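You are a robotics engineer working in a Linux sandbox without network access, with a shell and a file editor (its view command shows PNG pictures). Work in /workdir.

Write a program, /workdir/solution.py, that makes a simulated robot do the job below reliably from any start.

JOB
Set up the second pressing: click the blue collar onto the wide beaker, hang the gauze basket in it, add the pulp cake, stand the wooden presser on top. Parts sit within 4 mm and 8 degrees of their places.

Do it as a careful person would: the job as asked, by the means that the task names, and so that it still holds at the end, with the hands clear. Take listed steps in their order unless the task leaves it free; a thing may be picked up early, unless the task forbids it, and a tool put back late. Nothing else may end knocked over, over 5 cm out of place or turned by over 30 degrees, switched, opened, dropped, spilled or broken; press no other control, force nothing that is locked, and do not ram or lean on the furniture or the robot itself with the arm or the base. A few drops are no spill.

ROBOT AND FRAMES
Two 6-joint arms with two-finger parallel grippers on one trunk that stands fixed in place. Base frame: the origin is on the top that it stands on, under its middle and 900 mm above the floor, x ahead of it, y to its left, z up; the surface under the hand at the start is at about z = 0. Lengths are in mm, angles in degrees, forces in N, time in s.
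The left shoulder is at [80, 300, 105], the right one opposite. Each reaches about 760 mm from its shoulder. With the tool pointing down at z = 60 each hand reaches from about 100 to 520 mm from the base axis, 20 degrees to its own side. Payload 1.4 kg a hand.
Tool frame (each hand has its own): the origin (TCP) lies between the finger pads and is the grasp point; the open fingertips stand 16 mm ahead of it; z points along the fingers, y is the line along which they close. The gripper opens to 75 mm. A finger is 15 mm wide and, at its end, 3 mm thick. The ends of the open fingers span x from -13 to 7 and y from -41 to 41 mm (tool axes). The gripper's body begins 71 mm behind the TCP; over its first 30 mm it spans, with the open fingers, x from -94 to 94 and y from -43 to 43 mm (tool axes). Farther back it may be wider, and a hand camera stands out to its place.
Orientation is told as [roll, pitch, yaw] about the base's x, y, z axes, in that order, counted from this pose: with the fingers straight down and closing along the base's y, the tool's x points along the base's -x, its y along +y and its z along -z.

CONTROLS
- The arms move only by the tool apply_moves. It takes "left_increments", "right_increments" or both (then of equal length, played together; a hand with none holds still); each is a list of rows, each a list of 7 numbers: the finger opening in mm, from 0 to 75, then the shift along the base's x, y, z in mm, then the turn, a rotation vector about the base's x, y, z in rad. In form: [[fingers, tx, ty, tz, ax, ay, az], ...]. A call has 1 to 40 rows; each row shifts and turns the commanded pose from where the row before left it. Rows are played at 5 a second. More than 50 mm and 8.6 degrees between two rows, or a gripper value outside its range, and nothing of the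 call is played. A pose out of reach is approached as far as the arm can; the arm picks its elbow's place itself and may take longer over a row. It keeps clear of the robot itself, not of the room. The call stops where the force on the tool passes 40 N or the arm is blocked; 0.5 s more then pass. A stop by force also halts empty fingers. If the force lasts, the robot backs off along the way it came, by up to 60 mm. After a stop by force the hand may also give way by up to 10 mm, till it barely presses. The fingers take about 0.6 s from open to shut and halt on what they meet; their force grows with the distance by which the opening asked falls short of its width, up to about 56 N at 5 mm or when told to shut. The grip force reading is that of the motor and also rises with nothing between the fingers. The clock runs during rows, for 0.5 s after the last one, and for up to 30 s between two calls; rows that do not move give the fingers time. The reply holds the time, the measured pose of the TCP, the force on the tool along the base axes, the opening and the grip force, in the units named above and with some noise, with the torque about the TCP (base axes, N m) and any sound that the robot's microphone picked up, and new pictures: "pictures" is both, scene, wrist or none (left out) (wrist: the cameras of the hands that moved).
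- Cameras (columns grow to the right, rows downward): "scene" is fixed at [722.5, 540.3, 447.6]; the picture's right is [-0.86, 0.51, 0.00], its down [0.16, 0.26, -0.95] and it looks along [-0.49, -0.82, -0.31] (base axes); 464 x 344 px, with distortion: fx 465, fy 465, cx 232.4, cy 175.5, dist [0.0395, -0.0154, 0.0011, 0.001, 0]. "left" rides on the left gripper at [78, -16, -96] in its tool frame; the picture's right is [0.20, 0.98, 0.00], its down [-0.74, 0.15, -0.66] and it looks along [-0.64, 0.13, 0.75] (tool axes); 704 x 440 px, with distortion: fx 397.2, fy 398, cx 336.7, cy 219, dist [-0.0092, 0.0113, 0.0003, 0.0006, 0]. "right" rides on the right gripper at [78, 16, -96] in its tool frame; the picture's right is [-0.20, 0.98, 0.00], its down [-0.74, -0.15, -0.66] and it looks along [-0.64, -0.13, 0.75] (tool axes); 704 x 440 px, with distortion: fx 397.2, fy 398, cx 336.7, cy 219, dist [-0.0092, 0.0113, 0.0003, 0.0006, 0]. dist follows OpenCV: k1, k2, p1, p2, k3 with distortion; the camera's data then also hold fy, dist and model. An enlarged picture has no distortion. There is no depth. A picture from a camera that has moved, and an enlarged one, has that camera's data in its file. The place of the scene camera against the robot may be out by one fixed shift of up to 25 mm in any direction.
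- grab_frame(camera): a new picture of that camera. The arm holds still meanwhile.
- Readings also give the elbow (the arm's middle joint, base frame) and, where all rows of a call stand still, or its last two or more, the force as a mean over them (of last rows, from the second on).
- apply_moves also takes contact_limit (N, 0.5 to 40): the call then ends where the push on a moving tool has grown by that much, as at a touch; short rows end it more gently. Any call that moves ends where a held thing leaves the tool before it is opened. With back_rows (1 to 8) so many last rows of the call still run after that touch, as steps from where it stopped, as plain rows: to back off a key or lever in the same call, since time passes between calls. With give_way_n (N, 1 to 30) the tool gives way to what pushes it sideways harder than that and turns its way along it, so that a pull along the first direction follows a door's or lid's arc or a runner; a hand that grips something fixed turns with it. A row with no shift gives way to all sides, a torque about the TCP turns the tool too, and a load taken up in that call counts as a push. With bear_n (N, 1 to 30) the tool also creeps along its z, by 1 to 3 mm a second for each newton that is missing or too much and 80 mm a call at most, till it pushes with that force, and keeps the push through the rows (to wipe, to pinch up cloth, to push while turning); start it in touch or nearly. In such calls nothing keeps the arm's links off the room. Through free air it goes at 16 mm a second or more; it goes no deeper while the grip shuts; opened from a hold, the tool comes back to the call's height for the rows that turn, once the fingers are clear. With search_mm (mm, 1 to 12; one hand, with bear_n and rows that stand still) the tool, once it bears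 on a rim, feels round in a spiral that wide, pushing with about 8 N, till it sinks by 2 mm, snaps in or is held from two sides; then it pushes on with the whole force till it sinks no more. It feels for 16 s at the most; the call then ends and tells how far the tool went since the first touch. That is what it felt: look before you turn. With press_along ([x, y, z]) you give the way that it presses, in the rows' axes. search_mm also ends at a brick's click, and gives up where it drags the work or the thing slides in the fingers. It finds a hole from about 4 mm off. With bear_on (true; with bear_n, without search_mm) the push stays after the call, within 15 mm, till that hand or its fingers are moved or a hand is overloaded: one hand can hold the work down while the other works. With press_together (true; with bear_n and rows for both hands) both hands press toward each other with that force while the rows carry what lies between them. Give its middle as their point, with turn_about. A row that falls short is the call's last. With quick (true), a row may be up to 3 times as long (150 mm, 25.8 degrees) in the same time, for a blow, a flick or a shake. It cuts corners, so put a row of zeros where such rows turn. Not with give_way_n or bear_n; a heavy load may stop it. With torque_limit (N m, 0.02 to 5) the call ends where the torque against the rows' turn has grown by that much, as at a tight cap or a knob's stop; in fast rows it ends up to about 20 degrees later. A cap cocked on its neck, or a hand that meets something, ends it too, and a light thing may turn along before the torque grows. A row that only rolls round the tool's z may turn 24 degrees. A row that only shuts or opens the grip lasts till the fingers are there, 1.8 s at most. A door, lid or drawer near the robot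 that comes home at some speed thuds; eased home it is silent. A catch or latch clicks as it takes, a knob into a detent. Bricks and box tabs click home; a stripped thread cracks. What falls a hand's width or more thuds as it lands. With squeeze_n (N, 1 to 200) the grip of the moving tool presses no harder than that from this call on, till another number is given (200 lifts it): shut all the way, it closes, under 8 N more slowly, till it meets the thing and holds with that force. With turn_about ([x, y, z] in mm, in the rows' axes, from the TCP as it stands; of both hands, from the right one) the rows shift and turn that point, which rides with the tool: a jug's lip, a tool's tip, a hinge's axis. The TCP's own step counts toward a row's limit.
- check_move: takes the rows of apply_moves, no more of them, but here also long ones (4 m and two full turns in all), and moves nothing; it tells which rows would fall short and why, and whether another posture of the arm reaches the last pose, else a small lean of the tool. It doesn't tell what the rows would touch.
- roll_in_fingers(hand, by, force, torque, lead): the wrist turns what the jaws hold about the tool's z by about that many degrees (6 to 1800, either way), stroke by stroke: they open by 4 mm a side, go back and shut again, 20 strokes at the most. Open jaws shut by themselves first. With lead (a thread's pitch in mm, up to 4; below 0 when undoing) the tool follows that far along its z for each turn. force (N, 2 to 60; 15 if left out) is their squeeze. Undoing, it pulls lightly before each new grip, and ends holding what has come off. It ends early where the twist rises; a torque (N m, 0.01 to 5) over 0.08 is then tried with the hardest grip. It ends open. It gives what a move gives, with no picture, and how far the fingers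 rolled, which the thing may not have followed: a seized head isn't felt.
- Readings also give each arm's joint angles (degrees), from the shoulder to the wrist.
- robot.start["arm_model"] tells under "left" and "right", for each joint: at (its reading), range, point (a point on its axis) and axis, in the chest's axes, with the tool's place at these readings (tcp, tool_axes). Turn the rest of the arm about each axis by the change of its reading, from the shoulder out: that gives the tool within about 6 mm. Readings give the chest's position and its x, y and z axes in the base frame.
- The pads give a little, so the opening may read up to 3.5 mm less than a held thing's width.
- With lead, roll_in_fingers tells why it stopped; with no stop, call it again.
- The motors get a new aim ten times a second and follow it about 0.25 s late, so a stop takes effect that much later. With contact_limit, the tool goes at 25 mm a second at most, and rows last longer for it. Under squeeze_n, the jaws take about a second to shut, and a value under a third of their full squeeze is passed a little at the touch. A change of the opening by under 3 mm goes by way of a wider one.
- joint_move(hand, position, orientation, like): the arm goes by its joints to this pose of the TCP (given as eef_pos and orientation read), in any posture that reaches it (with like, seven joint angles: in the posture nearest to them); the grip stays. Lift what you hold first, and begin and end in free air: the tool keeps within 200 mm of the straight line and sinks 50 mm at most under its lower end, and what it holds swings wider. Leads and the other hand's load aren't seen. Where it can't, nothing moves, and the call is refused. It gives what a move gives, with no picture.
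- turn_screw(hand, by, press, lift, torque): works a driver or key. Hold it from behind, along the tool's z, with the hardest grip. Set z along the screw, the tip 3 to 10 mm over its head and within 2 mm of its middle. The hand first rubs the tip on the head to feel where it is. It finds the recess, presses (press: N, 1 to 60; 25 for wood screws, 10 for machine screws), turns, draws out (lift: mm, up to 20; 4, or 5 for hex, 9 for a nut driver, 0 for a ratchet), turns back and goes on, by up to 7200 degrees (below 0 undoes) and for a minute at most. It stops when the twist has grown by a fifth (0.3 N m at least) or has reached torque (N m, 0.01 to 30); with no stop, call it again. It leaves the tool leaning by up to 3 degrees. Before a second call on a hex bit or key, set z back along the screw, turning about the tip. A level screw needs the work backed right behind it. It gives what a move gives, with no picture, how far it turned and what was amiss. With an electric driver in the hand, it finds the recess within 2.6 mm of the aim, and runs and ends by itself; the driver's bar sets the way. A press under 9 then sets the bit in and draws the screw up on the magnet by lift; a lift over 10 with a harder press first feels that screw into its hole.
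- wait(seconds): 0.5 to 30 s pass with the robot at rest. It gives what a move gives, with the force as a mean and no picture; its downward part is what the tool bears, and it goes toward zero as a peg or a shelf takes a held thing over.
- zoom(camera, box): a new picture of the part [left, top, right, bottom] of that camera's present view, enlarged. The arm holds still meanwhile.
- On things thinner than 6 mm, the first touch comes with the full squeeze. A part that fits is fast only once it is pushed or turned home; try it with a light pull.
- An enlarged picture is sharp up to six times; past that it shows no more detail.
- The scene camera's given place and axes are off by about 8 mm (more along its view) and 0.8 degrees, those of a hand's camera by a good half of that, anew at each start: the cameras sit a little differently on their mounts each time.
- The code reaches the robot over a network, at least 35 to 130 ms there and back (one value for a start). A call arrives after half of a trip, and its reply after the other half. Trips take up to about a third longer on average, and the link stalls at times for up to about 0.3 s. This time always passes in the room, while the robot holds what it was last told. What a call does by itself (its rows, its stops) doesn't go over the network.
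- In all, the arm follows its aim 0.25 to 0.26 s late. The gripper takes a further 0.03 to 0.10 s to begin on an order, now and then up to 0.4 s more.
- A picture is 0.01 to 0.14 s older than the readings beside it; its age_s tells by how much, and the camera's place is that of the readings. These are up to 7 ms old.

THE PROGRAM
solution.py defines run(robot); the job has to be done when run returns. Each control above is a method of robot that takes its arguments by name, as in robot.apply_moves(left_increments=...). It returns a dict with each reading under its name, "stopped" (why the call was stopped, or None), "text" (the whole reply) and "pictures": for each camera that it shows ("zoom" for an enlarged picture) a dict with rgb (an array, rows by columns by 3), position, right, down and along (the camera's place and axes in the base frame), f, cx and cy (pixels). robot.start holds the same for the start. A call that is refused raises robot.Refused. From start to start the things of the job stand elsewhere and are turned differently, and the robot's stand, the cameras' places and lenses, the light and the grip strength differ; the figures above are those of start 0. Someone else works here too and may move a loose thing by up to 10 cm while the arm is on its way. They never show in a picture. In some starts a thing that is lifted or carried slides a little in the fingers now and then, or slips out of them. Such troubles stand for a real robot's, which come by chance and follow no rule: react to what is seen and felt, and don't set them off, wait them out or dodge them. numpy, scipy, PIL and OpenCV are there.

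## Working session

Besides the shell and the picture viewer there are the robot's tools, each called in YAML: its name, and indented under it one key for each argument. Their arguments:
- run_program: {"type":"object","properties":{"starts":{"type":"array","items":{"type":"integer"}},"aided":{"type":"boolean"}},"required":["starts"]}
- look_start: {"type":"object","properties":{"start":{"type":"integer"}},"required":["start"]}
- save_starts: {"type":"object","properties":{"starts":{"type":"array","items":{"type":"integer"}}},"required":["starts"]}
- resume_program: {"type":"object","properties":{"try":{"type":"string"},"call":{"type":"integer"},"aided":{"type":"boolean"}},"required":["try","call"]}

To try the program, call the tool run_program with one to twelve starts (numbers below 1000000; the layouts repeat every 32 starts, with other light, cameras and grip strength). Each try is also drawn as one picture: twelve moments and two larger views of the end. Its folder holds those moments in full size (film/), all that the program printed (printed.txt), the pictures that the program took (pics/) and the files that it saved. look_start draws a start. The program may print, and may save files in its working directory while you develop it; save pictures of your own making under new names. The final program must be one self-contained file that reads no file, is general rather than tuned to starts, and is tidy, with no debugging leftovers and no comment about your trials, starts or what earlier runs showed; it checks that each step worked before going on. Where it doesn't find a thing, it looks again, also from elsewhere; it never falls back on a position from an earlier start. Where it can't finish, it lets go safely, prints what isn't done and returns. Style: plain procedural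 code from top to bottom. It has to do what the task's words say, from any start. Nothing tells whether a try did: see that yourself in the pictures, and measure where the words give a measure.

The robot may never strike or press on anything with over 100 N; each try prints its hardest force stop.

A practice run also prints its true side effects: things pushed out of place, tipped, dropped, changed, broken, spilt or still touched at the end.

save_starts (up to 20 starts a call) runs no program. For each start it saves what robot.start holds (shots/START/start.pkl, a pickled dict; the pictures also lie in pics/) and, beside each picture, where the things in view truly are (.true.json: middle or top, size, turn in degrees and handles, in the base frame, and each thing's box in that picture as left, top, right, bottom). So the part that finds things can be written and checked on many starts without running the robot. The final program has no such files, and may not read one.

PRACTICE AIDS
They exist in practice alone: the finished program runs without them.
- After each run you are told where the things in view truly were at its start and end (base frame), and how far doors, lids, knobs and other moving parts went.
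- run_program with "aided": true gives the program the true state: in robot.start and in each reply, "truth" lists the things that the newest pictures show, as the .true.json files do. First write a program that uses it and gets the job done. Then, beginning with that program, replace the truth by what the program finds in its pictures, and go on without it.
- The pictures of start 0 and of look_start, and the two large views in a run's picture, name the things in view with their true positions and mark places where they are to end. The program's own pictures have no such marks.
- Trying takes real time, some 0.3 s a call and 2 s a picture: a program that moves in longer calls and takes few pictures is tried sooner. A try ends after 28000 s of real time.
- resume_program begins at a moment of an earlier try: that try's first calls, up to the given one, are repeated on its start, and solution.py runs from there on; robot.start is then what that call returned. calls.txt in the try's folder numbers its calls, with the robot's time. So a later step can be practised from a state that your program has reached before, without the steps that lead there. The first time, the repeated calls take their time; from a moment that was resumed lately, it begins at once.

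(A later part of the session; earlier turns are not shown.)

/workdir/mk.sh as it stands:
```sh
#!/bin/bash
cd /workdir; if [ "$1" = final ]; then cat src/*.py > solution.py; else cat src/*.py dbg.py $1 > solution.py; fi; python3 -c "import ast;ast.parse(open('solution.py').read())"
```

run_program:
  starts: [238,239,240,241,242,243,244,245]
  aided: false

```text
start 238: the program ran to its end; ended at 424 s after 268 calls; force stops 0; side effects: none; picture: runs/041_start238/film.png
truly, at the start (base frame, mm): wide steel beaker middle [228.0, 15.0, 40.0], turned -90.0 degrees; gauze basket middle [183.0, -173.0, 30.0], turned -103.0 degrees; pulp cake middle [375.0, -50.0, 15.0], turned -89.0 degrees; wooden presser middle [345.0, 45.0, 39.0], turned -90.0 degrees; blue collar middle [240.0, 205.0, 8.0], turned -143.0 degrees; strainer middle [446.0, 206.0, 76.0], turned -139.0 degrees; coconut pulp middle [512.0, 259.0, 67.0]; steel tumbler middle [344.0, -187.0, 53.0], turned -90.0 degrees; steel pot middle [513.0, 261.0, 50.0], turned -90.0 degrees; mixer cord middle [497.0, -223.0, 18.0]; square bowl middle [341.0, 417.0, 32.0], turned -78.0 degrees; kitchen scale tare button middle [545.0, -364.0, 19.0], slid to -0.0 (shut 0.0, open 2.0); garlic bowl middle [220.0, -330.0, 12.0], turned -90.0 degrees; chilli paste bowl middle [235.0, 397.0, 18.0], turned -90.0 degrees; square plate middle [296.0, 456.0, 8.0], turned -85.0 degrees; mixer speed dial middle [524.0, -56.0, 89.0], turned to -0.0 degrees (shut 0.0, open 105.0)
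truly, at the end (base frame, mm): wide steel beaker middle [228.0, 15.0, 40.0], turned -90.0 degrees; gauze basket middle [240.0, -19.0, 75.0], turned -72.0 degrees; pulp cake middle [230.0, 14.0, 62.0], turned -147.0 degrees; wooden presser middle [230.0, 15.0, 114.0], turned -135.0 degrees; blue collar middle [198.0, 2.0, 78.0], turned -156.0 degrees; garlic bowl middle [220.0, -330.0, 12.0], turned -90.0 degrees; steel tumbler middle [344.0, -187.0, 53.0], turned -90.0 degrees; chilli paste bowl middle [235.0, 397.0, 18.0], turned -90.0 degrees; square bowl middle [341.0, 417.0, 32.0], turned -78.0 degrees; socket switch middle [182.0, -580.0, 209.0], turned to 8.0 degrees (shut -8.0, open 8.0); strainer middle [446.0, 206.0, 76.0], turned -139.0 degrees; square plate middle [296.0, 456.0, 8.0], turned -85.0 degrees; coconut pulp middle [512.0, 259.0, 67.0]; steel pot middle [513.0, 261.0, 50.0], turned -90.0 degrees; mixer cord middle [497.0, -223.0, 18.0]; steel saucer middle [375.0, -50.0, 4.0], turned -89.0 degrees
truly, parts that move: kitchen scale tare button slides from 0 (shut) to 2 (open) mm: -0 at the start, -0 to -0 on the way, -0 at the end; mixer speed dial turns from 0 (shut) to 105 (open) degrees: -0 at the start, -0 to -0 on the way, -0 at the end; mixer coupler turns from 0 (shut) to 360 (open) degrees: -0 at the start, -0 to -0 on the way, -0 at the end; top right counter unit drawer slides from 0 (shut) to 475 (open) mm: 0 at the start, 0 to 0 on the way, 0 at the end; mixer reset button slides from 0 (shut) to 3 (open) mm: -0 at the start, -0 to -0 on the way, -0 at the end; socket switch turns from -8 (shut) to 8 (open) degrees: 8 at the start, 8 to 8 on the way, 8 at the end
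Trying the collar again: the collar has been turned.
The second pressing is set up.

start 239: the program ran to its end; ended at 626 s after 389 calls; force stops 0; side effects: none; picture: runs/041_start239/film.png
truly, at the start (base frame, mm): wide steel beaker middle [228.0, 15.0, 40.0], turned -90.0 degrees; gauze basket middle [118.0, -148.0, 30.0], turned -39.0 degrees; pulp cake middle [372.0, -74.0, 15.0], turned -94.0 degrees; wooden presser middle [345.0, 45.0, 39.0], turned -90.0 degrees; blue collar middle [302.0, 183.0, 8.0], turned 180.0 degrees; strainer middle [447.0, 206.0, 76.0], turned -139.0 degrees; coconut pulp middle [513.0, 259.0, 67.0]; steel tumbler middle [344.0, -187.0, 53.0], turned -90.0 degrees; steel pot middle [513.0, 261.0, 50.0], turned -90.0 degrees; mixer cord middle [497.0, -223.0, 18.0]; square bowl middle [341.0, 417.0, 32.0], turned -78.0 degrees; kitchen scale tare button middle [545.0, -364.0, 19.0], slid to -0.0 (shut 0.0, open 2.0); garlic bowl middle [220.0, -330.0, 12.0], turned -90.0 degrees; chilli paste bowl middle [235.0, 397.0, 18.0], turned -90.0 degrees; square plate middle [296.0, 456.0, 8.0], turned -85.0 degrees; steel saucer middle [372.0, -74.0, 4.0], turned -94.0 degrees
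truly, at the end (base frame, mm): wide steel beaker middle [228.0, 15.0, 40.0], turned -90.0 degrees; gauze basket middle [199.0, -4.0, 75.0], turned -148.0 degrees; pulp cake middle [231.0, 14.0, 62.0], turned -33.0 degrees; wooden presser middle [231.0, 13.0, 114.0], turned -134.0 degrees; blue collar middle [198.0, 27.0, 78.0], turned 158.0 degrees; garlic bowl middle [220.0, -330.0, 12.0], turned -90.0 degrees; steel tumbler middle [344.0, -187.0, 53.0], turned -90.0 degrees; chilli paste bowl middle [235.0, 397.0, 18.0], turned -90.0 degrees; mixer plug middle [260.0, -573.0, 210.0], turned -180.0 degrees; square bowl middle [341.0, 417.0, 32.0], turned -78.0 degrees; strainer middle [447.0, 206.0, 76.0], turned -139.0 degrees; square plate middle [296.0, 456.0, 8.0], turned -85.0 degrees; coconut pulp middle [513.0, 259.0, 67.0]; steel pot middle [513.0, 261.0, 50.0], turned -90.0 degrees; mixer cord middle [497.0, -223.0, 18.0]; steel saucer middle [373.0, -73.0, 4.0], turned -94.0 degrees
truly, parts that move: kitchen scale tare button slides from 0 (shut) to 2 (open) mm: -0 at the start, -0 to -0 on the way, -0 at the end; mixer reset button slides from 0 (shut) to 3 (open) mm: -0 at the start, -0 to -0 on the way, -0 at the end; socket switch turns from -8 (shut) to 8 (open) degrees: 8 at the start, 8 to 8 on the way, 8 at the end; mixer speed dial turns from 0 (shut) to 105 (open) degrees: -0 at the start, -0 to -0 on the way, -0 at the end; mixer coupler turns from 0 (shut) to 360 (open) degrees: -0 at the start, -0 to -0 on the way, -0 at the end
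Trying the collar again: the collar isn't under the hand.
Trying the cake again: stopped in row 6 (right hand): the held thing left the tool; the commanded pose is now the measured one.
Trying the cake again: stopped in row 6 (right hand): the held thing left the tool; the commanded pose is now the measured one.
Trying the cake again: stopped in row 6 (right hand): the held thing left the tool; the commanded pose is now the measured one.
The second pressing is set up.

start 240: the program ran to its end; ended at 379 s after 222 calls; force stops 0; side effects: none; picture: runs/041_start240/film.png
truly, at the start (base frame, mm): wide steel beaker middle [228.0, 65.0, 40.0], turned -90.0 degrees; gauze basket middle [177.0, -118.0, 30.0], turned 109.0 degrees; pulp cake middle [355.0, -18.0, 15.0], turned -84.0 degrees; wooden presser middle [345.0, 95.0, 39.0], turned -90.0 degrees; blue collar middle [231.0, 270.0, 8.0], turned -155.0 degrees; strainer middle [449.0, 256.0, 76.0], turned -138.0 degrees; coconut pulp middle [513.0, 310.0, 67.0]; steel pot middle [513.0, 311.0, 50.0], turned -90.0 degrees; steel tumbler middle [344.0, -137.0, 53.0], turned -90.0 degrees; kitchen scale tare button middle [545.0, -314.0, 19.0], slid to -0.0 (shut 0.0, open 2.0); mixer cord middle [497.0, -173.0, 18.0]; square bowl middle [341.0, 467.0, 32.0], turned -78.0 degrees; garlic bowl middle [220.0, -280.0, 12.0], turned -90.0 degrees; chilli paste bowl middle [235.0, 447.0, 18.0], turned -90.0 degrees; kitchen scale middle [600.0, -400.0, 9.0], turned 180.0 degrees; square plate middle [296.0, 506.0, 8.0], turned -85.0 degrees
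truly, at the end (base frame, mm): wide steel beaker middle [228.0, 65.0, 40.0], turned -90.0 degrees; gauze basket middle [235.0, 99.0, 75.0], turned 79.0 degrees; wooden presser middle [227.0, 66.0, 114.0], turned -121.0 degrees; blue collar middle [195.0, 66.0, 78.0], turned 178.0 degrees; mixer plug middle [260.0, -523.0, 210.0], turned -180.0 degrees; socket switch middle [182.0, -530.0, 209.0], turned to 8.0 degrees (shut -8.0, open 8.0); peeled garlic clove middle [230.0, -281.0, 8.0]; garlic bowl middle [220.0, -280.0, 12.0], turned -90.0 degrees; peeled garlic clove middle [210.0, -278.0, 8.0]; chilli paste bowl middle [235.0, 447.0, 18.0], turned -90.0 degrees; steel tumbler middle [344.0, -137.0, 53.0], turned -90.0 degrees; strainer middle [449.0, 256.0, 76.0], turned -138.0 degrees; square bowl middle [341.0, 467.0, 32.0], turned -78.0 degrees; coconut pulp middle [513.0, 310.0, 67.0]; square plate middle [296.0, 506.0, 8.0], turned -85.0 degrees; steel pot middle [513.0, 311.0, 50.0], turned -90.0 degrees
truly, parts that move: kitchen scale tare button slides from 0 (shut) to 2 (open) mm: -0 at the start, -0 to -0 on the way, -0 at the end; mixer speed dial turns from 0 (shut) to 105 (open) degrees: -0 at the start, -0 to -0 on the way, -0 at the end; socket switch turns from -8 (shut) to 8 (open) degrees: 8 at the start, 8 to 8 on the way, 8 at the end; mixer reset button slides from 0 (shut) to 3 (open) mm: -0 at the start, -0 to -0 on the way, -0 at the end
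The second pressing is set up.

start 241: the program ran to its end; ended at 374 s after 238 calls; force stops 0; side effects: none; picture: runs/041_start241/film.png
truly, at the start (base frame, mm): wide steel beaker middle [228.0, 65.0, 40.0], turned -90.0 degrees; gauze basket middle [197.0, -121.0, 30.0], turned -89.0 degrees; pulp cake middle [375.0, -23.0, 15.0], turned -90.0 degrees; wooden presser middle [345.0, 95.0, 39.0], turned -90.0 degrees; blue collar middle [266.0, 249.0, 8.0], turned 32.0 degrees; strainer middle [446.0, 257.0, 76.0], turned -139.0 degrees; coconut pulp middle [511.0, 311.0, 67.0]; steel pot middle [513.0, 311.0, 50.0], turned -90.0 degrees; steel tumbler middle [344.0, -137.0, 53.0], turned -90.0 degrees; kitchen scale tare button middle [545.0, -314.0, 19.0], slid to -0.0 (shut 0.0, open 2.0); mixer cord middle [497.0, -173.0, 18.0]; square bowl middle [341.0, 467.0, 32.0], turned -78.0 degrees; garlic bowl middle [220.0, -280.0, 12.0], turned -90.0 degrees; peeled garlic clove middle [210.0, -278.0, 8.0]; chilli paste bowl middle [235.0, 447.0, 18.0], turned -90.0 degrees; kitchen scale middle [600.0, -400.0, 9.0], turned 180.0 degrees
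truly, at the end (base frame, mm): wide steel beaker middle [228.0, 65.0, 40.0], turned -90.0 degrees; gauze basket middle [230.0, 28.0, 75.0], turned -87.0 degrees; wooden presser middle [228.0, 65.0, 114.0], turned -105.0 degrees; blue collar middle [236.0, 97.0, 78.0], turned 75.0 degrees; mixer plug middle [260.0, -523.0, 210.0], turned -180.0 degrees; socket switch middle [182.0, -530.0, 209.0], turned to 8.0 degrees (shut -8.0, open 8.0); peeled garlic clove middle [230.0, -281.0, 8.0]; garlic bowl middle [220.0, -280.0, 12.0], turned -90.0 degrees; peeled garlic clove middle [210.0, -278.0, 8.0]; steel tumbler middle [344.0, -137.0, 53.0], turned -90.0 degrees; strainer middle [446.0, 257.0, 76.0], turned -139.0 degrees; chilli paste bowl middle [235.0, 447.0, 18.0], turned -90.0 degrees; square bowl middle [341.0, 467.0, 32.0], turned -78.0 degrees; coconut pulp middle [511.0, 311.0, 67.0]; square plate middle [296.0, 506.0, 8.0], turned -85.0 degrees; steel pot middle [513.0, 311.0, 50.0], turned -90.0 degrees
truly, parts that move: kitchen scale tare button slides from 0 (shut) to 2 (open) mm: -0 at the start, -0 to -0 on the way, -0 at the end; mixer speed dial turns from 0 (shut) to 105 (open) degrees: -0 at the start, -0 to -0 on the way, -0 at the end; mixer reset button slides from 0 (shut) to 3 (open) mm: -0 at the start, -0 to -0 on the way, -0 at the end; mixer coupler turns from 0 (shut) to 360 (open) degrees: -0 at the start, -0 to -0 on the way, -0 at the end; socket switch turns from -8 (shut) to 8 (open) degrees: 8 at the start, 8 to 8 on the way, 8 at the end
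The second pressing is set up.

start 242: the program ran to its end; ended at 392 s after 232 calls; force stops 0; side effects: none; picture: runs/041_start242/film.png
truly, at the start (base frame, mm): wide steel beaker middle [228.0, -285.0, 40.0], turned -90.0 degrees; gauze basket middle [158.0, -456.0, 30.0], turned -113.0 degrees; pulp cake middle [369.0, -373.0, 15.0], turned -86.0 degrees; wooden presser middle [345.0, -255.0, 39.0], turned -90.0 degrees; blue collar middle [165.0, -134.0, 8.0], turned -8.0 degrees; mixer speed dial middle [524.0, -356.0, 89.0], turned to -0.0 degrees (shut 0.0, open 105.0); steel saucer middle [369.0, -373.0, 4.0], turned -86.0 degrees; teaspoon middle [500.0, 265.0, 7.0], turned -6.0 degrees; mixer reset button middle [590.0, -296.0, 86.0], slid to -0.0 (shut 0.0, open 3.0); square bowl middle [341.0, 117.0, 32.0], turned -78.0 degrees; square plate middle [296.0, 156.0, 8.0], turned -85.0 degrees; steel tumbler middle [344.0, -487.0, 53.0], turned -90.0 degrees; strainer middle [447.0, -94.0, 76.0], turned -139.0 degrees; mixer grinder middle [628.0, -402.0, 100.0], turned -132.0 degrees; mixer coupler middle [628.0, -402.0, 184.0], turned to -0.0 degrees (shut 0.0, open 360.0); mixer cord middle [497.0, -523.0, 18.0]
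truly, at the end (base frame, mm): wide steel beaker middle [228.0, -285.0, 40.0], turned -90.0 degrees; gauze basket middle [214.0, -318.0, 75.0], turned -113.0 degrees; wooden presser middle [228.0, -285.0, 114.0], turned -151.0 degrees; blue collar middle [241.0, -315.0, 78.0], turned -67.0 degrees; steel saucer middle [369.0, -373.0, 4.0], turned -86.0 degrees; steel tumbler middle [344.0, -487.0, 53.0], turned -90.0 degrees; square plate middle [296.0, 156.0, 8.0], turned -85.0 degrees; square bowl middle [341.0, 117.0, 32.0], turned -78.0 degrees; chilli paste bowl middle [235.0, 97.0, 18.0], turned -90.0 degrees; mixer speed dial middle [524.0, -356.0, 89.0], turned to -0.0 degrees (shut 0.0, open 105.0); strainer middle [447.0, -94.0, 76.0], turned -139.0 degrees; teaspoon middle [500.0, 265.0, 7.0], turned -6.0 degrees; mixer reset button middle [590.0, -296.0, 86.0], slid to -0.0 (shut 0.0, open 3.0); mixer coupler middle [628.0, -402.0, 184.0], turned to -0.0 degrees (shut 0.0, open 360.0); mixer cord middle [497.0, -523.0, 18.0]; peeled garlic clove middle [210.0, -628.0, 8.0]
truly, parts that move: mixer speed dial turns from 0 (shut) to 105 (open) degrees: -0 at the start, -0 to -0 on the way, -0 at the end; mixer reset button slides from 0 (shut) to 3 (open) mm: -0 at the start, -0 to -0 on the way, -0 at the end; mixer coupler turns from 0 (shut) to 360 (open) degrees: -0 at the start, -0 to -0 on the way, -0 at the end
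Trying the collar again: the collar isn't under the hand.
Trying the basket again: the basket has been turned.
The second pressing is set up.

start 243: the program ran to its end; ended at 484 s after 281 calls; force stops 0; side effects: none; picture: runs/041_start243/film.png
truly, at the start (base frame, mm): wide steel beaker middle [228.0, -285.0, 40.0], turned -90.0 degrees; gauze basket middle [182.0, -476.0, 30.0], turned 74.0 degrees; pulp cake middle [384.0, -360.0, 15.0], turned -94.0 degrees; wooden presser middle [345.0, -255.0, 39.0], turned -90.0 degrees; blue collar middle [174.0, -73.0, 8.0], turned 18.0 degrees; steel saucer middle [384.0, -360.0, 4.0], turned -94.0 degrees; mixer speed dial middle [524.0, -356.0, 89.0], turned to -0.0 degrees (shut 0.0, open 105.0); teaspoon middle [500.0, 265.0, 7.0], turned -6.0 degrees; mixer reset button middle [590.0, -296.0, 86.0], slid to -0.0 (shut 0.0, open 3.0); square bowl middle [341.0, 117.0, 32.0], turned -78.0 degrees; square plate middle [296.0, 156.0, 8.0], turned -85.0 degrees; steel tumbler middle [344.0, -487.0, 53.0], turned -90.0 degrees; strainer middle [447.0, -94.0, 76.0], turned -139.0 degrees; mixer grinder middle [628.0, -402.0, 100.0], turned -132.0 degrees; mixer cord middle [497.0, -523.0, 18.0]; chilli paste bowl middle [235.0, 97.0, 18.0], turned -90.0 degrees
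truly, at the end (base frame, mm): wide steel beaker middle [228.0, -285.0, 40.0], turned -90.0 degrees; gauze basket middle [203.0, -260.0, 75.0], turned 136.0 degrees; wooden presser middle [228.0, -285.0, 114.0], turned -150.0 degrees; blue collar middle [244.0, -313.0, 78.0], turned -60.0 degrees; steel saucer middle [384.0, -360.0, 4.0], turned -94.0 degrees; steel tumbler middle [344.0, -487.0, 53.0], turned -90.0 degrees; square plate middle [296.0, 156.0, 8.0], turned -85.0 degrees; square bowl middle [341.0, 117.0, 32.0], turned -78.0 degrees; chilli paste bowl middle [235.0, 97.0, 18.0], turned -90.0 degrees; mixer speed dial middle [524.0, -356.0, 89.0], turned to -0.0 degrees (shut 0.0, open 105.0); strainer middle [447.0, -94.0, 76.0], turned -139.0 degrees; mixer reset button middle [590.0, -296.0, 86.0], slid to -0.0 (shut 0.0, open 3.0); mixer coupler middle [628.0, -402.0, 184.0], turned to -0.0 degrees (shut 0.0, open 360.0); mixer cord middle [497.0, -523.0, 18.0]; coconut pulp middle [511.0, -40.0, 67.0]; garlic bowl middle [220.0, -630.0, 12.0], turned -90.0 degrees
truly, parts that move: mixer speed dial turns from 0 (shut) to 105 (open) degrees: -0 at the start, -0 to -0 on the way, -0 at the end; mixer reset button slides from 0 (shut) to 3 (open) mm: -0 at the start, -0 to -0 on the way, -0 at the end; mixer coupler turns from 0 (shut) to 360 (open) degrees: -0 at the start, -0 to -0 on the way, -0 at the end; kitchen scale tare button slides from 0 (shut) to 2 (open) mm: -0 at the start, -0 to -0 on the way, -0 at the end
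The second pressing is set up.

start 244: the program ran to its end; ended at 356 s after 209 calls; force stops 0; side effects: none; picture: runs/041_start244/film.png
truly, at the start (base frame, mm): wide steel beaker middle [228.0, 15.0, 40.0], turned -90.0 degrees; gauze basket middle [214.0, -149.0, 30.0], turned -85.0 degrees; pulp cake middle [380.0, -75.0, 15.0], turned -87.0 degrees; wooden presser middle [345.0, 45.0, 39.0], turned -90.0 degrees; blue collar middle [189.0, 190.0, 8.0], turned -91.0 degrees; strainer middle [447.0, 206.0, 76.0], turned -139.0 degrees; coconut pulp middle [511.0, 260.0, 67.0]; steel tumbler middle [344.0, -187.0, 53.0], turned -90.0 degrees; steel pot middle [513.0, 261.0, 50.0], turned -90.0 degrees; mixer cord middle [497.0, -223.0, 18.0]; square bowl middle [341.0, 417.0, 32.0], turned -78.0 degrees; kitchen scale tare button middle [545.0, -364.0, 19.0], slid to -0.0 (shut 0.0, open 2.0); garlic bowl middle [220.0, -330.0, 12.0], turned -90.0 degrees; chilli paste bowl middle [235.0, 397.0, 18.0], turned -90.0 degrees; square plate middle [296.0, 456.0, 8.0], turned -85.0 degrees; steel saucer middle [380.0, -75.0, 4.0], turned -87.0 degrees
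truly, at the end (base frame, mm): wide steel beaker middle [228.0, 15.0, 40.0], turned -90.0 degrees; gauze basket middle [219.0, -20.0, 75.0], turned -102.0 degrees; pulp cake middle [227.0, 17.0, 62.0], turned -43.0 degrees; wooden presser middle [228.0, 16.0, 114.0], turned -135.0 degrees; blue collar middle [205.0, 39.0, 78.0], turned 134.0 degrees; garlic bowl middle [220.0, -330.0, 12.0], turned -90.0 degrees; steel tumbler middle [344.0, -187.0, 53.0], turned -90.0 degrees; mixer plug middle [260.0, -573.0, 210.0], turned -180.0 degrees; chilli paste bowl middle [235.0, 397.0, 18.0], turned -90.0 degrees; socket switch middle [182.0, -580.0, 209.0], turned to 8.0 degrees (shut -8.0, open 8.0); square bowl middle [341.0, 417.0, 32.0], turned -78.0 degrees; strainer middle [447.0, 206.0, 76.0], turned -139.0 degrees; square plate middle [296.0, 456.0, 8.0], turned -85.0 degrees; coconut pulp middle [511.0, 260.0, 67.0]; mixer cord middle [497.0, -223.0, 18.0]; steel pot middle [513.0, 261.0, 50.0], turned -90.0 degrees
truly, parts that move: kitchen scale tare button slides from 0 (shut) to 2 (open) mm: -0 at the start, -0 to -0 on the way, -0 at the end; mixer speed dial turns from 0 (shut) to 105 (open) degrees: -0 at the start, -0 to -0 on the way, -0 at the end; mixer coupler turns from 0 (shut) to 360 (open) degrees: -0 at the start, -0 to -0 on the way, -0 at the end; mixer reset button slides from 0 (shut) to 3 (open) mm: -0 at the start, -0 to -0 on the way, -0 at the end; socket switch turns from -8 (shut) to 8 (open) degrees: 8 at the start, 8 to 8 on the way, 8 at the end
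The second pressing is set up.

start 245: the program ran to its end; ended at 484 s after 243 calls; force stops 0; side effects: none; picture: runs/041_start245/film.png
truly, at the start (base frame, mm): wide steel beaker middle [228.0, -285.0, 40.0], turned -90.0 degrees; gauze basket middle [48.0, -474.0, 30.0], turned -168.0 degrees; pulp cake middle [388.0, -361.0, 15.0], turned -93.0 degrees; wooden presser middle [345.0, -255.0, 39.0], turned -90.0 degrees; blue collar middle [219.0, -106.0, 8.0], turned 23.0 degrees; steel saucer middle [388.0, -361.0, 4.0], turned -93.0 degrees; mixer speed dial middle [524.0, -356.0, 89.0], turned to -0.0 degrees (shut 0.0, open 105.0); teaspoon middle [500.0, 265.0, 7.0], turned -6.0 degrees; mixer reset button middle [590.0, -296.0, 86.0], slid to -0.0 (shut 0.0, open 3.0); square bowl middle [341.0, 117.0, 32.0], turned -78.0 degrees; square plate middle [296.0, 156.0, 8.0], turned -85.0 degrees; steel tumbler middle [344.0, -487.0, 53.0], turned -90.0 degrees; strainer middle [447.0, -94.0, 76.0], turned -139.0 degrees; mixer grinder middle [628.0, -402.0, 100.0], turned -132.0 degrees; mixer coupler middle [628.0, -402.0, 184.0], turned to -0.0 degrees (shut 0.0, open 360.0); mixer cord middle [497.0, -523.0, 18.0]
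truly, at the end (base frame, mm): wide steel beaker middle [228.0, -285.0, 40.0], turned -90.0 degrees; gauze basket middle [221.0, -320.0, 75.0], turned -99.0 degrees; wooden presser middle [226.0, -285.0, 114.0], turned 165.0 degrees; blue collar middle [242.0, -314.0, 78.0], turned -64.0 degrees; square plate middle [296.0, 156.0, 8.0], turned -85.0 degrees; steel tumbler middle [344.0, -487.0, 53.0], turned -90.0 degrees; steel saucer middle [388.0, -361.0, 4.0], turned -93.0 degrees; square bowl middle [341.0, 117.0, 32.0], turned -78.0 degrees; chilli paste bowl middle [235.0, 97.0, 18.0], turned -90.0 degrees; mixer speed dial middle [524.0, -356.0, 89.0], turned to -0.0 degrees (shut 0.0, open 105.0); strainer middle [447.0, -94.0, 76.0], turned -139.0 degrees; mixer reset button middle [590.0, -296.0, 86.0], slid to -0.0 (shut 0.0, open 3.0); mixer coupler middle [628.0, -402.0, 184.0], turned to -0.0 degrees (shut 0.0, open 360.0); mixer cord middle [497.0, -523.0, 18.0]; coconut pulp middle [511.0, -40.0, 67.0]; peeled garlic clove middle [210.0, -628.0, 8.0]
truly, parts that move: mixer speed dial turns from 0 (shut) to 105 (open) degrees: -0 at the start, -0 to -0 on the way, -0 at the end; mixer reset button slides from 0 (shut) to 3 (open) mm: -0 at the start, -0 to -0 on the way, -0 at the end; mixer coupler turns from 0 (shut) to 360 (open) degrees: -0 at the start, -0 to -0 on the way, -0 at the end; socket switch turns from -8 (shut) to 8 (open) degrees: 8 at the start, 8 to 8 on the way, 8 at the end
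Trying the basket again: the basket has been turned.
Trying the basket again: the basket isn't under the hand.
The second pressing is set up.
```

```bash
cd /workdir && md5sum solution.py && ls runs/041_start239 && ls runs/041_start239/film && cat runs/041_start239/printed.txt | head -20 && tail -5 runs/041_start239/calls.txt | cut -c1-200
```

```text
c18052c49cd1f944672b8768993cd13a  solution.py
calls.txt
film
film.png
pics
printed.txt
solution.py
00_0s.png
01_26s.png
02_53s.png
03_101s.png
04_136s.png
05_172s.png
06_216s.png
07_269s.png
08_336s.png
09_415s.png
10_511s.png
11_626s.png
Trying the collar again: the collar isn't under the hand.
Trying the cake again: stopped in row 6 (right hand): the held thing left the tool; the commanded pose is now the measured one.
Trying the cake again: stopped in row 6 (right hand): the held thing left the tool; the commanded pose is now the measured one.
Trying the cake again: stopped in row 6 (right hand): the held thing left the tool; the commanded pose is now the measured one.
The second pressing is set up.
385 617.6 s apply_moves
386 618.0 s check_move
387 620.4 s apply_moves
388 621.2 s apply_moves
389 625.5 s apply_moves
```

View /workdir/runs/041_start239/film.png

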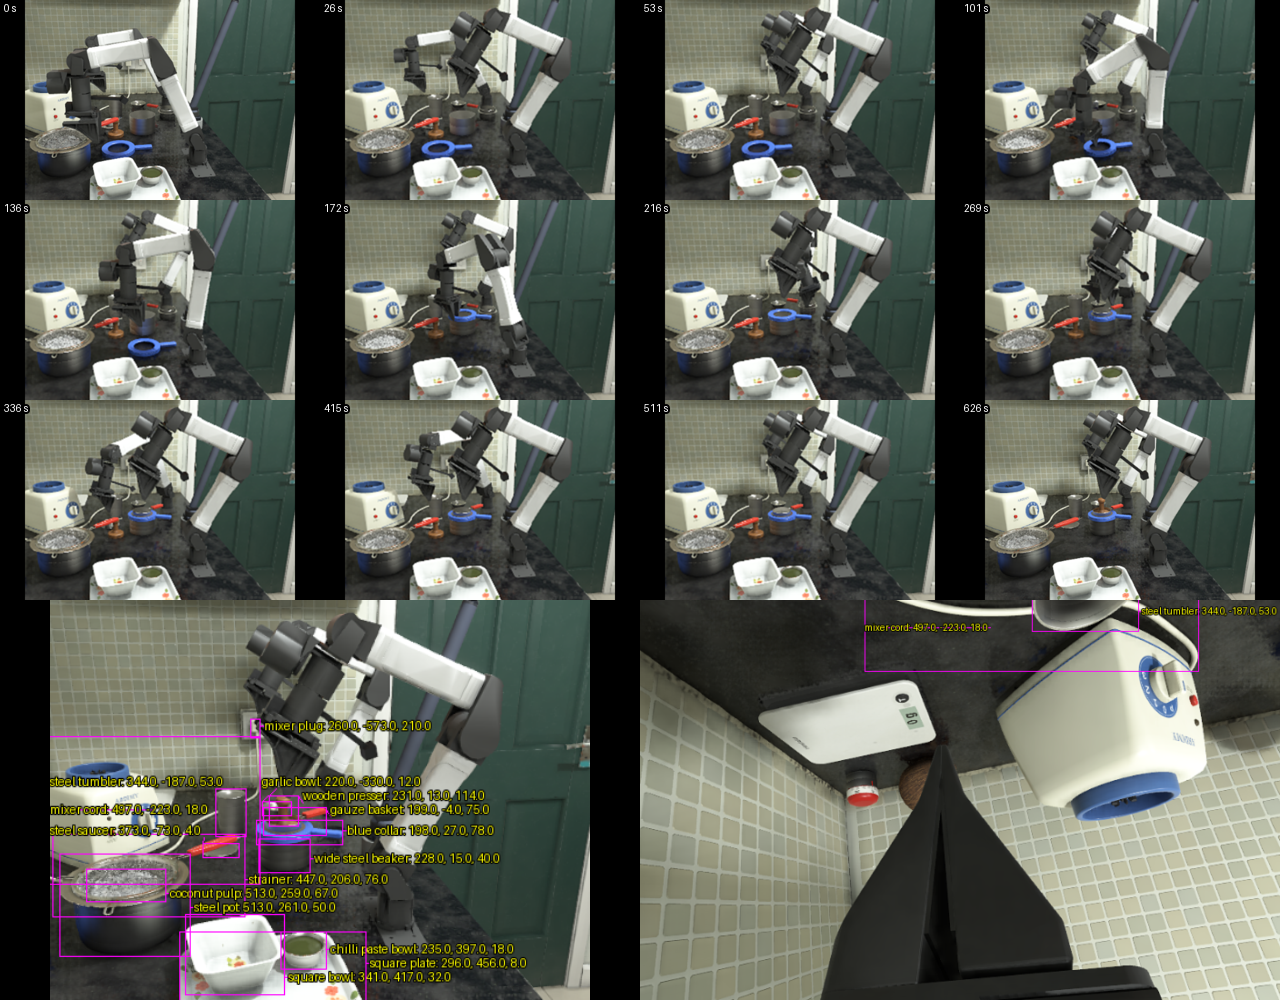

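```bash
cd /workdir && sed -n 185,330p runs/041_start239/calls.txt | awk '{printf "%s|", $0} END{print ""}' | sed 's/apply_moves/a/g; s/check_move/c/g; s/ s / /g'; ls runs/041_start239/pics | tr '\n' ' '
```

```text
185 328.9 a|186 331.6 a|187 333.2 a|188 335.7 a|189 339.2 a|190 341.1 a|191 345.0 a|192 345.2 c|193 348.6 a|194 349.4 a|195 353.6 a|196 354.1 c|197 354.2 c|198 354.4 c|199 358.4 a|200 359.2 a|201 359.7 c|202 361.9 a|203 362.6 a|204 365.1 a|205 367.1 a|206 367.9 a|207 369.8 a|208 371.2 a|209 372.2 a|210 373.2 a|211 376.0 a|212 377.6 a|213 380.1 a|214 383.6 a|215 385.4 a|216 389.5 a|217 389.7 c|218 393.1 a|219 393.9 a|220 394.9 c|221 397.7 a|222 398.5 a|223 402.8 a|224 403.4 c|225 403.5 c|226 403.7 c|227 407.7 a|228 408.5 a|229 409.0 c|230 411.2 a|231 412.0 a|232 414.6 a|233 416.8 a|234 417.6 a|235 419.6 a|236 421.0 a|237 422.0 a|238 423.0 a|239 426.0 a|240 427.6 a|241 429.4 a|242 431.4 a|243 434.1 a|244 435.0 a|245 435.8 a|246 437.3 a|247 438.1 a|248 439.4 a|249 440.4 a|250 441.3 a|251 442.4 a|252 443.4 a|253 444.4 a|254 445.3 a|255 446.3 a|256 447.4 a|257 448.3 a|258 449.3 a|259 450.7 a|260 452.7 a|261 454.5 a|262 454.7 c|263 457.3 a|264 458.1 a|265 458.4 c|266 460.6 a|267 461.4 a|268 461.8 c|269 464.2 a|270 465.0 a|271 468.8 a|272 473.6 a|273 473.9 c|274 477.7 a|275 478.7 a|276 479.5 a|277 480.6 a|278 481.6 a|279 482.6 a|280 483.6 a|281 484.6 a|282 485.6 a|283 486.6 a|284 487.6 a|285 488.6 a|286 489.6 a|287 490.6 a|288 491.6 a|289 492.6 a|290 493.6 a|291 494.6 a|292 496.6 a|293 497.6 a|294 497.8 c|295 499.8 a|296 500.6 a|297 500.9 c|298 503.5 a|299 504.3 a|300 504.6 c|301 506.2 a|302 507.0 a|303 511.2 a|304 511.6 c|305 515.4 a|306 516.4 a|307 517.1 a|308 518.3 a|309 519.3 a|310 520.3 a|311 521.3 a|312 522.3 a|313 523.3 a|314 524.3 a|315 525.2 a|316 526.5 a|317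 527.5 a|318 528.5 a|319 529.5 a|320 530.4 a|321 531.4 a|322 532.5 a|323 533.4 a|324 534.4 a|325 535.4 a|326 536.4 a|327 537.4 a|328 538.4 a|329 539.4 a|330 540.4 a|
000_left.json 000_left.png 000_right.json 000_right.png 000_scene.json 000_scene.png 004_left.json 004_left.png 006_left.json 006_left.png 009_left.json 009_left.png 012_left.json 012_left.png 014_left.json 014_left.png 020_right.json 020_right.png 022_right.json 022_right.png 025_right.json 025_right.png 028_right.json 028_right.png 030_right.json 030_right.png 041_left.json 041_left.png 045_left.json 045_left.png 049_left.json 049_left.png 055_left.json 055_left.png 059_left.json 059_left.png 066_left.json 066_left.png 069_left.json 069_left.png 073_left.json 073_left.png 086_left.json 086_left.png 088_left.json 088_left.png 112_left.json 112_left.png 120_right.json 120_right.png 123_right.json 123_right.png 127_right.json 127_right.png 140_right.json 140_right.png 143_right.json 143_right.png 163_right.json 163_right.png 167_right.json 167_right.png 170_right.json 170_right.png 178_right.json 178_right.png 181_right.json 181_right.png 184_right.json 184_right.png 199_right.json 199_right.png 205_right.json 205_right.png 209_right.json 209_right.png 212_right.json 212_right.png 226_right.json 226_right.png 233_right.json 233_right.png 236_right.json 236_right.png 239_right.json 239_right.png 254_right.json 254_right.png 257_right.json 257_right.png 263_right.json 263_right.png 266_right.json 266_right.png 270_right.json 270_right.png 281_right.json 281_right.png 284_right.json 284_right.png 301_right.json 301_right.png 305_right.json 305_right.png 308_right.json 308_right.png 314_left.json 314_left.png 335_left.json 335_left.png 338_left.json 338_left.png 341_left.json 341_left.png 347_left.json 347_left.png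 378_left.json 378_left.png 381_left.json 381_left.png 388_right.json 388_right.png 392_right.json 392_right.png 395_right.json 395_right.png 408_right.json 408_right.png 410_right.json 410_right.png 428_right.json 428_right.png 431_right.json 431_right.png 
```

```bash
cd /workdir && cp solution.py final_v1.py && ./mk.sh && python3 - <<'E'
import cv2,numpy as np
ids=[184,199,205,209,212,226,233,236,239,254,257,263,266,270,281,284]
ims=[]
for i in ids:
    im=cv2.imread('runs/041_start239/pics/%03d_right.png'%i);im=cv2.resize(im,(440,275));cv2.putText(im,str(i),(5,22),0,.7,(0,255,255),2);ims.append(im)
cv2.imwrite('v/a.png',np.vstack([np.hstack(ims[k:k+4]) for k in range(0,16,4)]))
E
```

```text
(no output)
```

View /workdir/v/a.png

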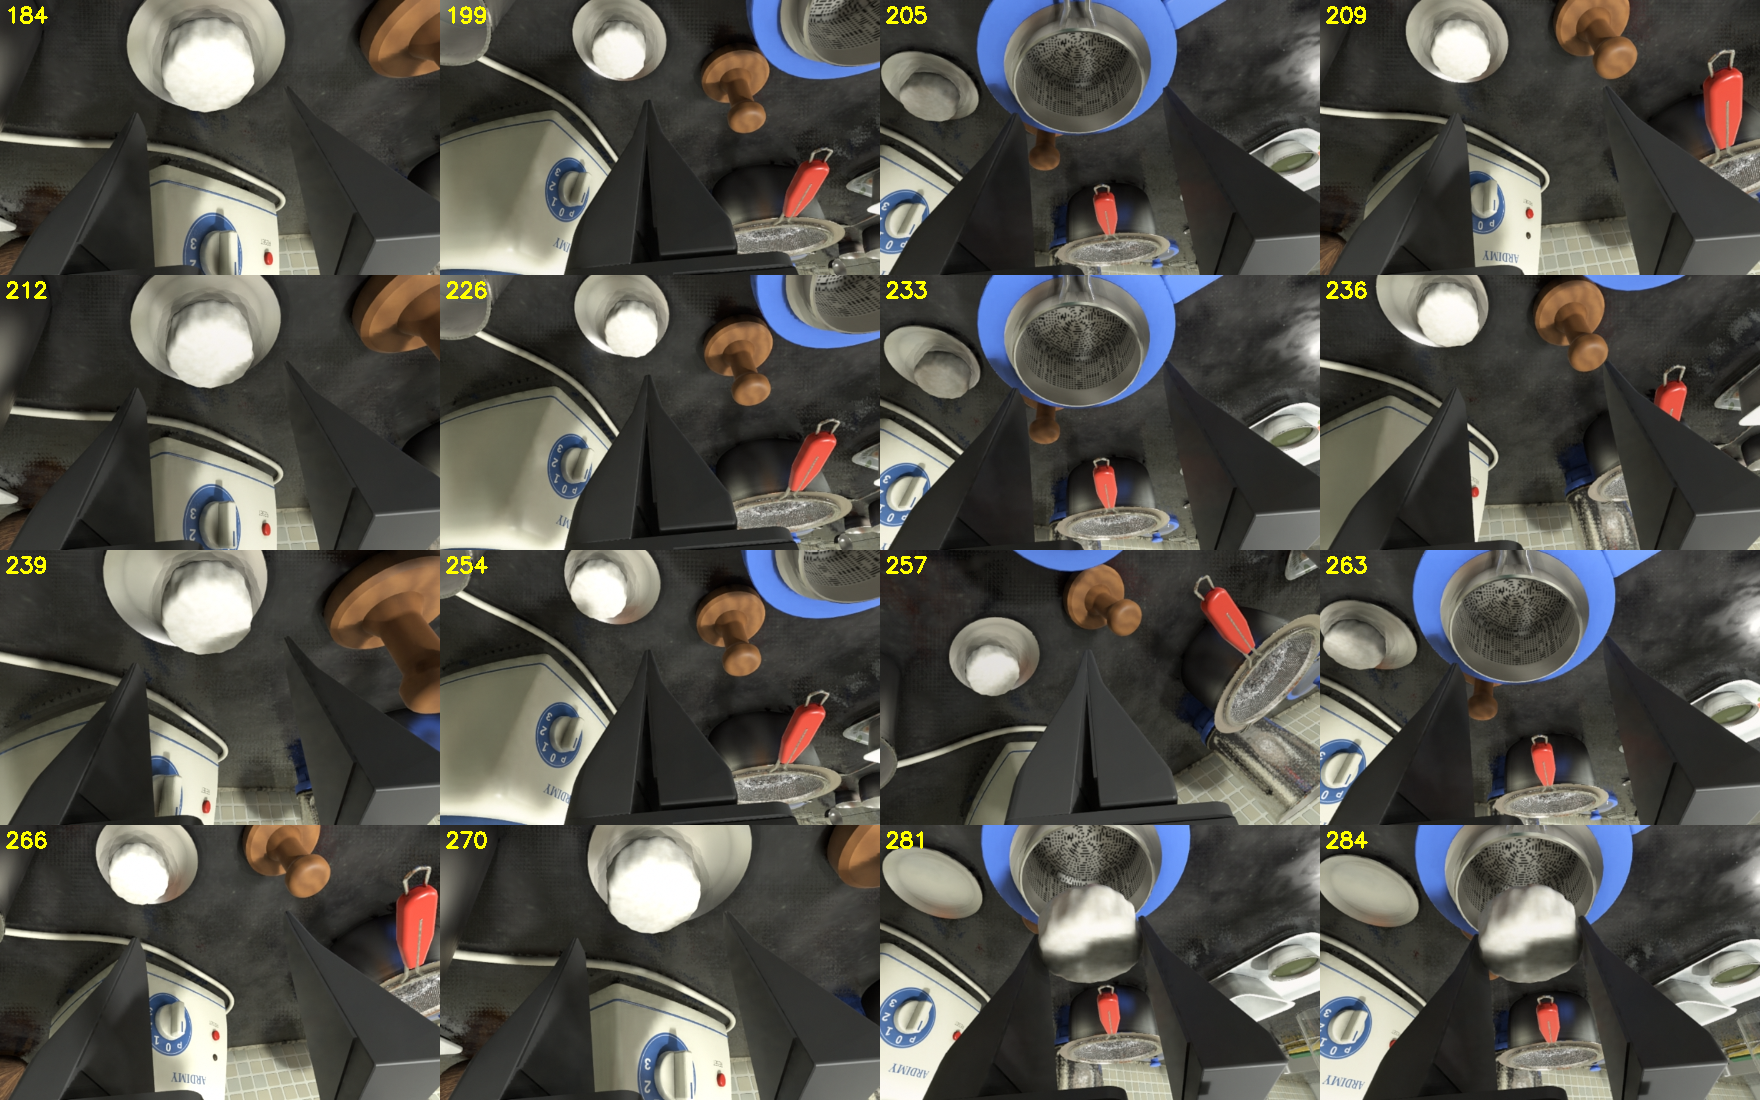

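run_program:
  starts: [239]
  aided: true

```text
start 239: the program ran to its end; ended at 612 s after 351 calls; force stops 0; side effects: none; picture: runs/042_start239/film.png
truly, at the start (base frame, mm): wide steel beaker middle [228.0, 15.0, 40.0], turned -90.0 degrees; gauze basket middle [118.0, -148.0, 30.0], turned -39.0 degrees; pulp cake middle [372.0, -74.0, 15.0], turned -94.0 degrees; wooden presser middle [345.0, 45.0, 39.0], turned -90.0 degrees; blue collar middle [302.0, 183.0, 8.0], turned 180.0 degrees; strainer middle [447.0, 206.0, 76.0], turned -139.0 degrees; coconut pulp middle [513.0, 259.0, 67.0]; steel tumbler middle [344.0, -187.0, 53.0], turned -90.0 degrees; steel pot middle [513.0, 261.0, 50.0], turned -90.0 degrees; mixer cord middle [497.0, -223.0, 18.0]; square bowl middle [341.0, 417.0, 32.0], turned -78.0 degrees; kitchen scale tare button middle [545.0, -364.0, 19.0], slid to -0.0 (shut 0.0, open 2.0); garlic bowl middle [220.0, -330.0, 12.0], turned -90.0 degrees; chilli paste bowl middle [235.0, 397.0, 18.0], turned -90.0 degrees; square plate middle [296.0, 456.0, 8.0], turned -85.0 degrees; steel saucer middle [372.0, -74.0, 4.0], turned -94.0 degrees
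truly, at the end (base frame, mm): wide steel beaker middle [229.0, 15.0, 40.0], turned -91.0 degrees; gauze basket middle [237.0, -20.0, 75.0], turned -79.0 degrees; pulp cake middle [231.0, 15.0, 62.0], turned -170.0 degrees; wooden presser middle [231.0, 15.0, 114.0], turned -132.0 degrees; blue collar middle [227.0, 48.0, 78.0], turned 92.0 degrees; garlic bowl middle [220.0, -330.0, 12.0], turned -90.0 degrees; steel tumbler middle [344.0, -187.0, 53.0], turned -90.0 degrees; chilli paste bowl middle [235.0, 397.0, 18.0], turned -90.0 degrees; square bowl middle [341.0, 417.0, 32.0], turned -78.0 degrees; mixer plug middle [260.0, -573.0, 210.0], turned -180.0 degrees; strainer middle [447.0, 206.0, 76.0], turned -139.0 degrees; square plate middle [296.0, 456.0, 8.0], turned -85.0 degrees; coconut pulp middle [513.0, 259.0, 67.0]; steel pot middle [513.0, 261.0, 50.0], turned -90.0 degrees; mixer cord middle [497.0, -223.0, 18.0]; steel saucer middle [373.0, -74.0, 4.0], turned -94.0 degrees
truly, parts that move: kitchen scale tare button slides from 0 (shut) to 2 (open) mm: -0 at the start, -0 to -0 on the way, -0 at the end; mixer reset button slides from 0 (shut) to 3 (open) mm: -0 at the start, -0 to -0 on the way, -0 at the end; socket switch turns from -8 (shut) to 8 (open) degrees: 8 at the start, 8 to 8 on the way, 8 at the end; mixer speed dial turns from 0 (shut) to 105 (open) degrees: -0 at the start, -0 to -0 on the way, -0 at the end; mixer coupler turns from 0 (shut) to 360 (open) degrees: -0 at the start, -0 to -0 on the way, -0 at the end
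```

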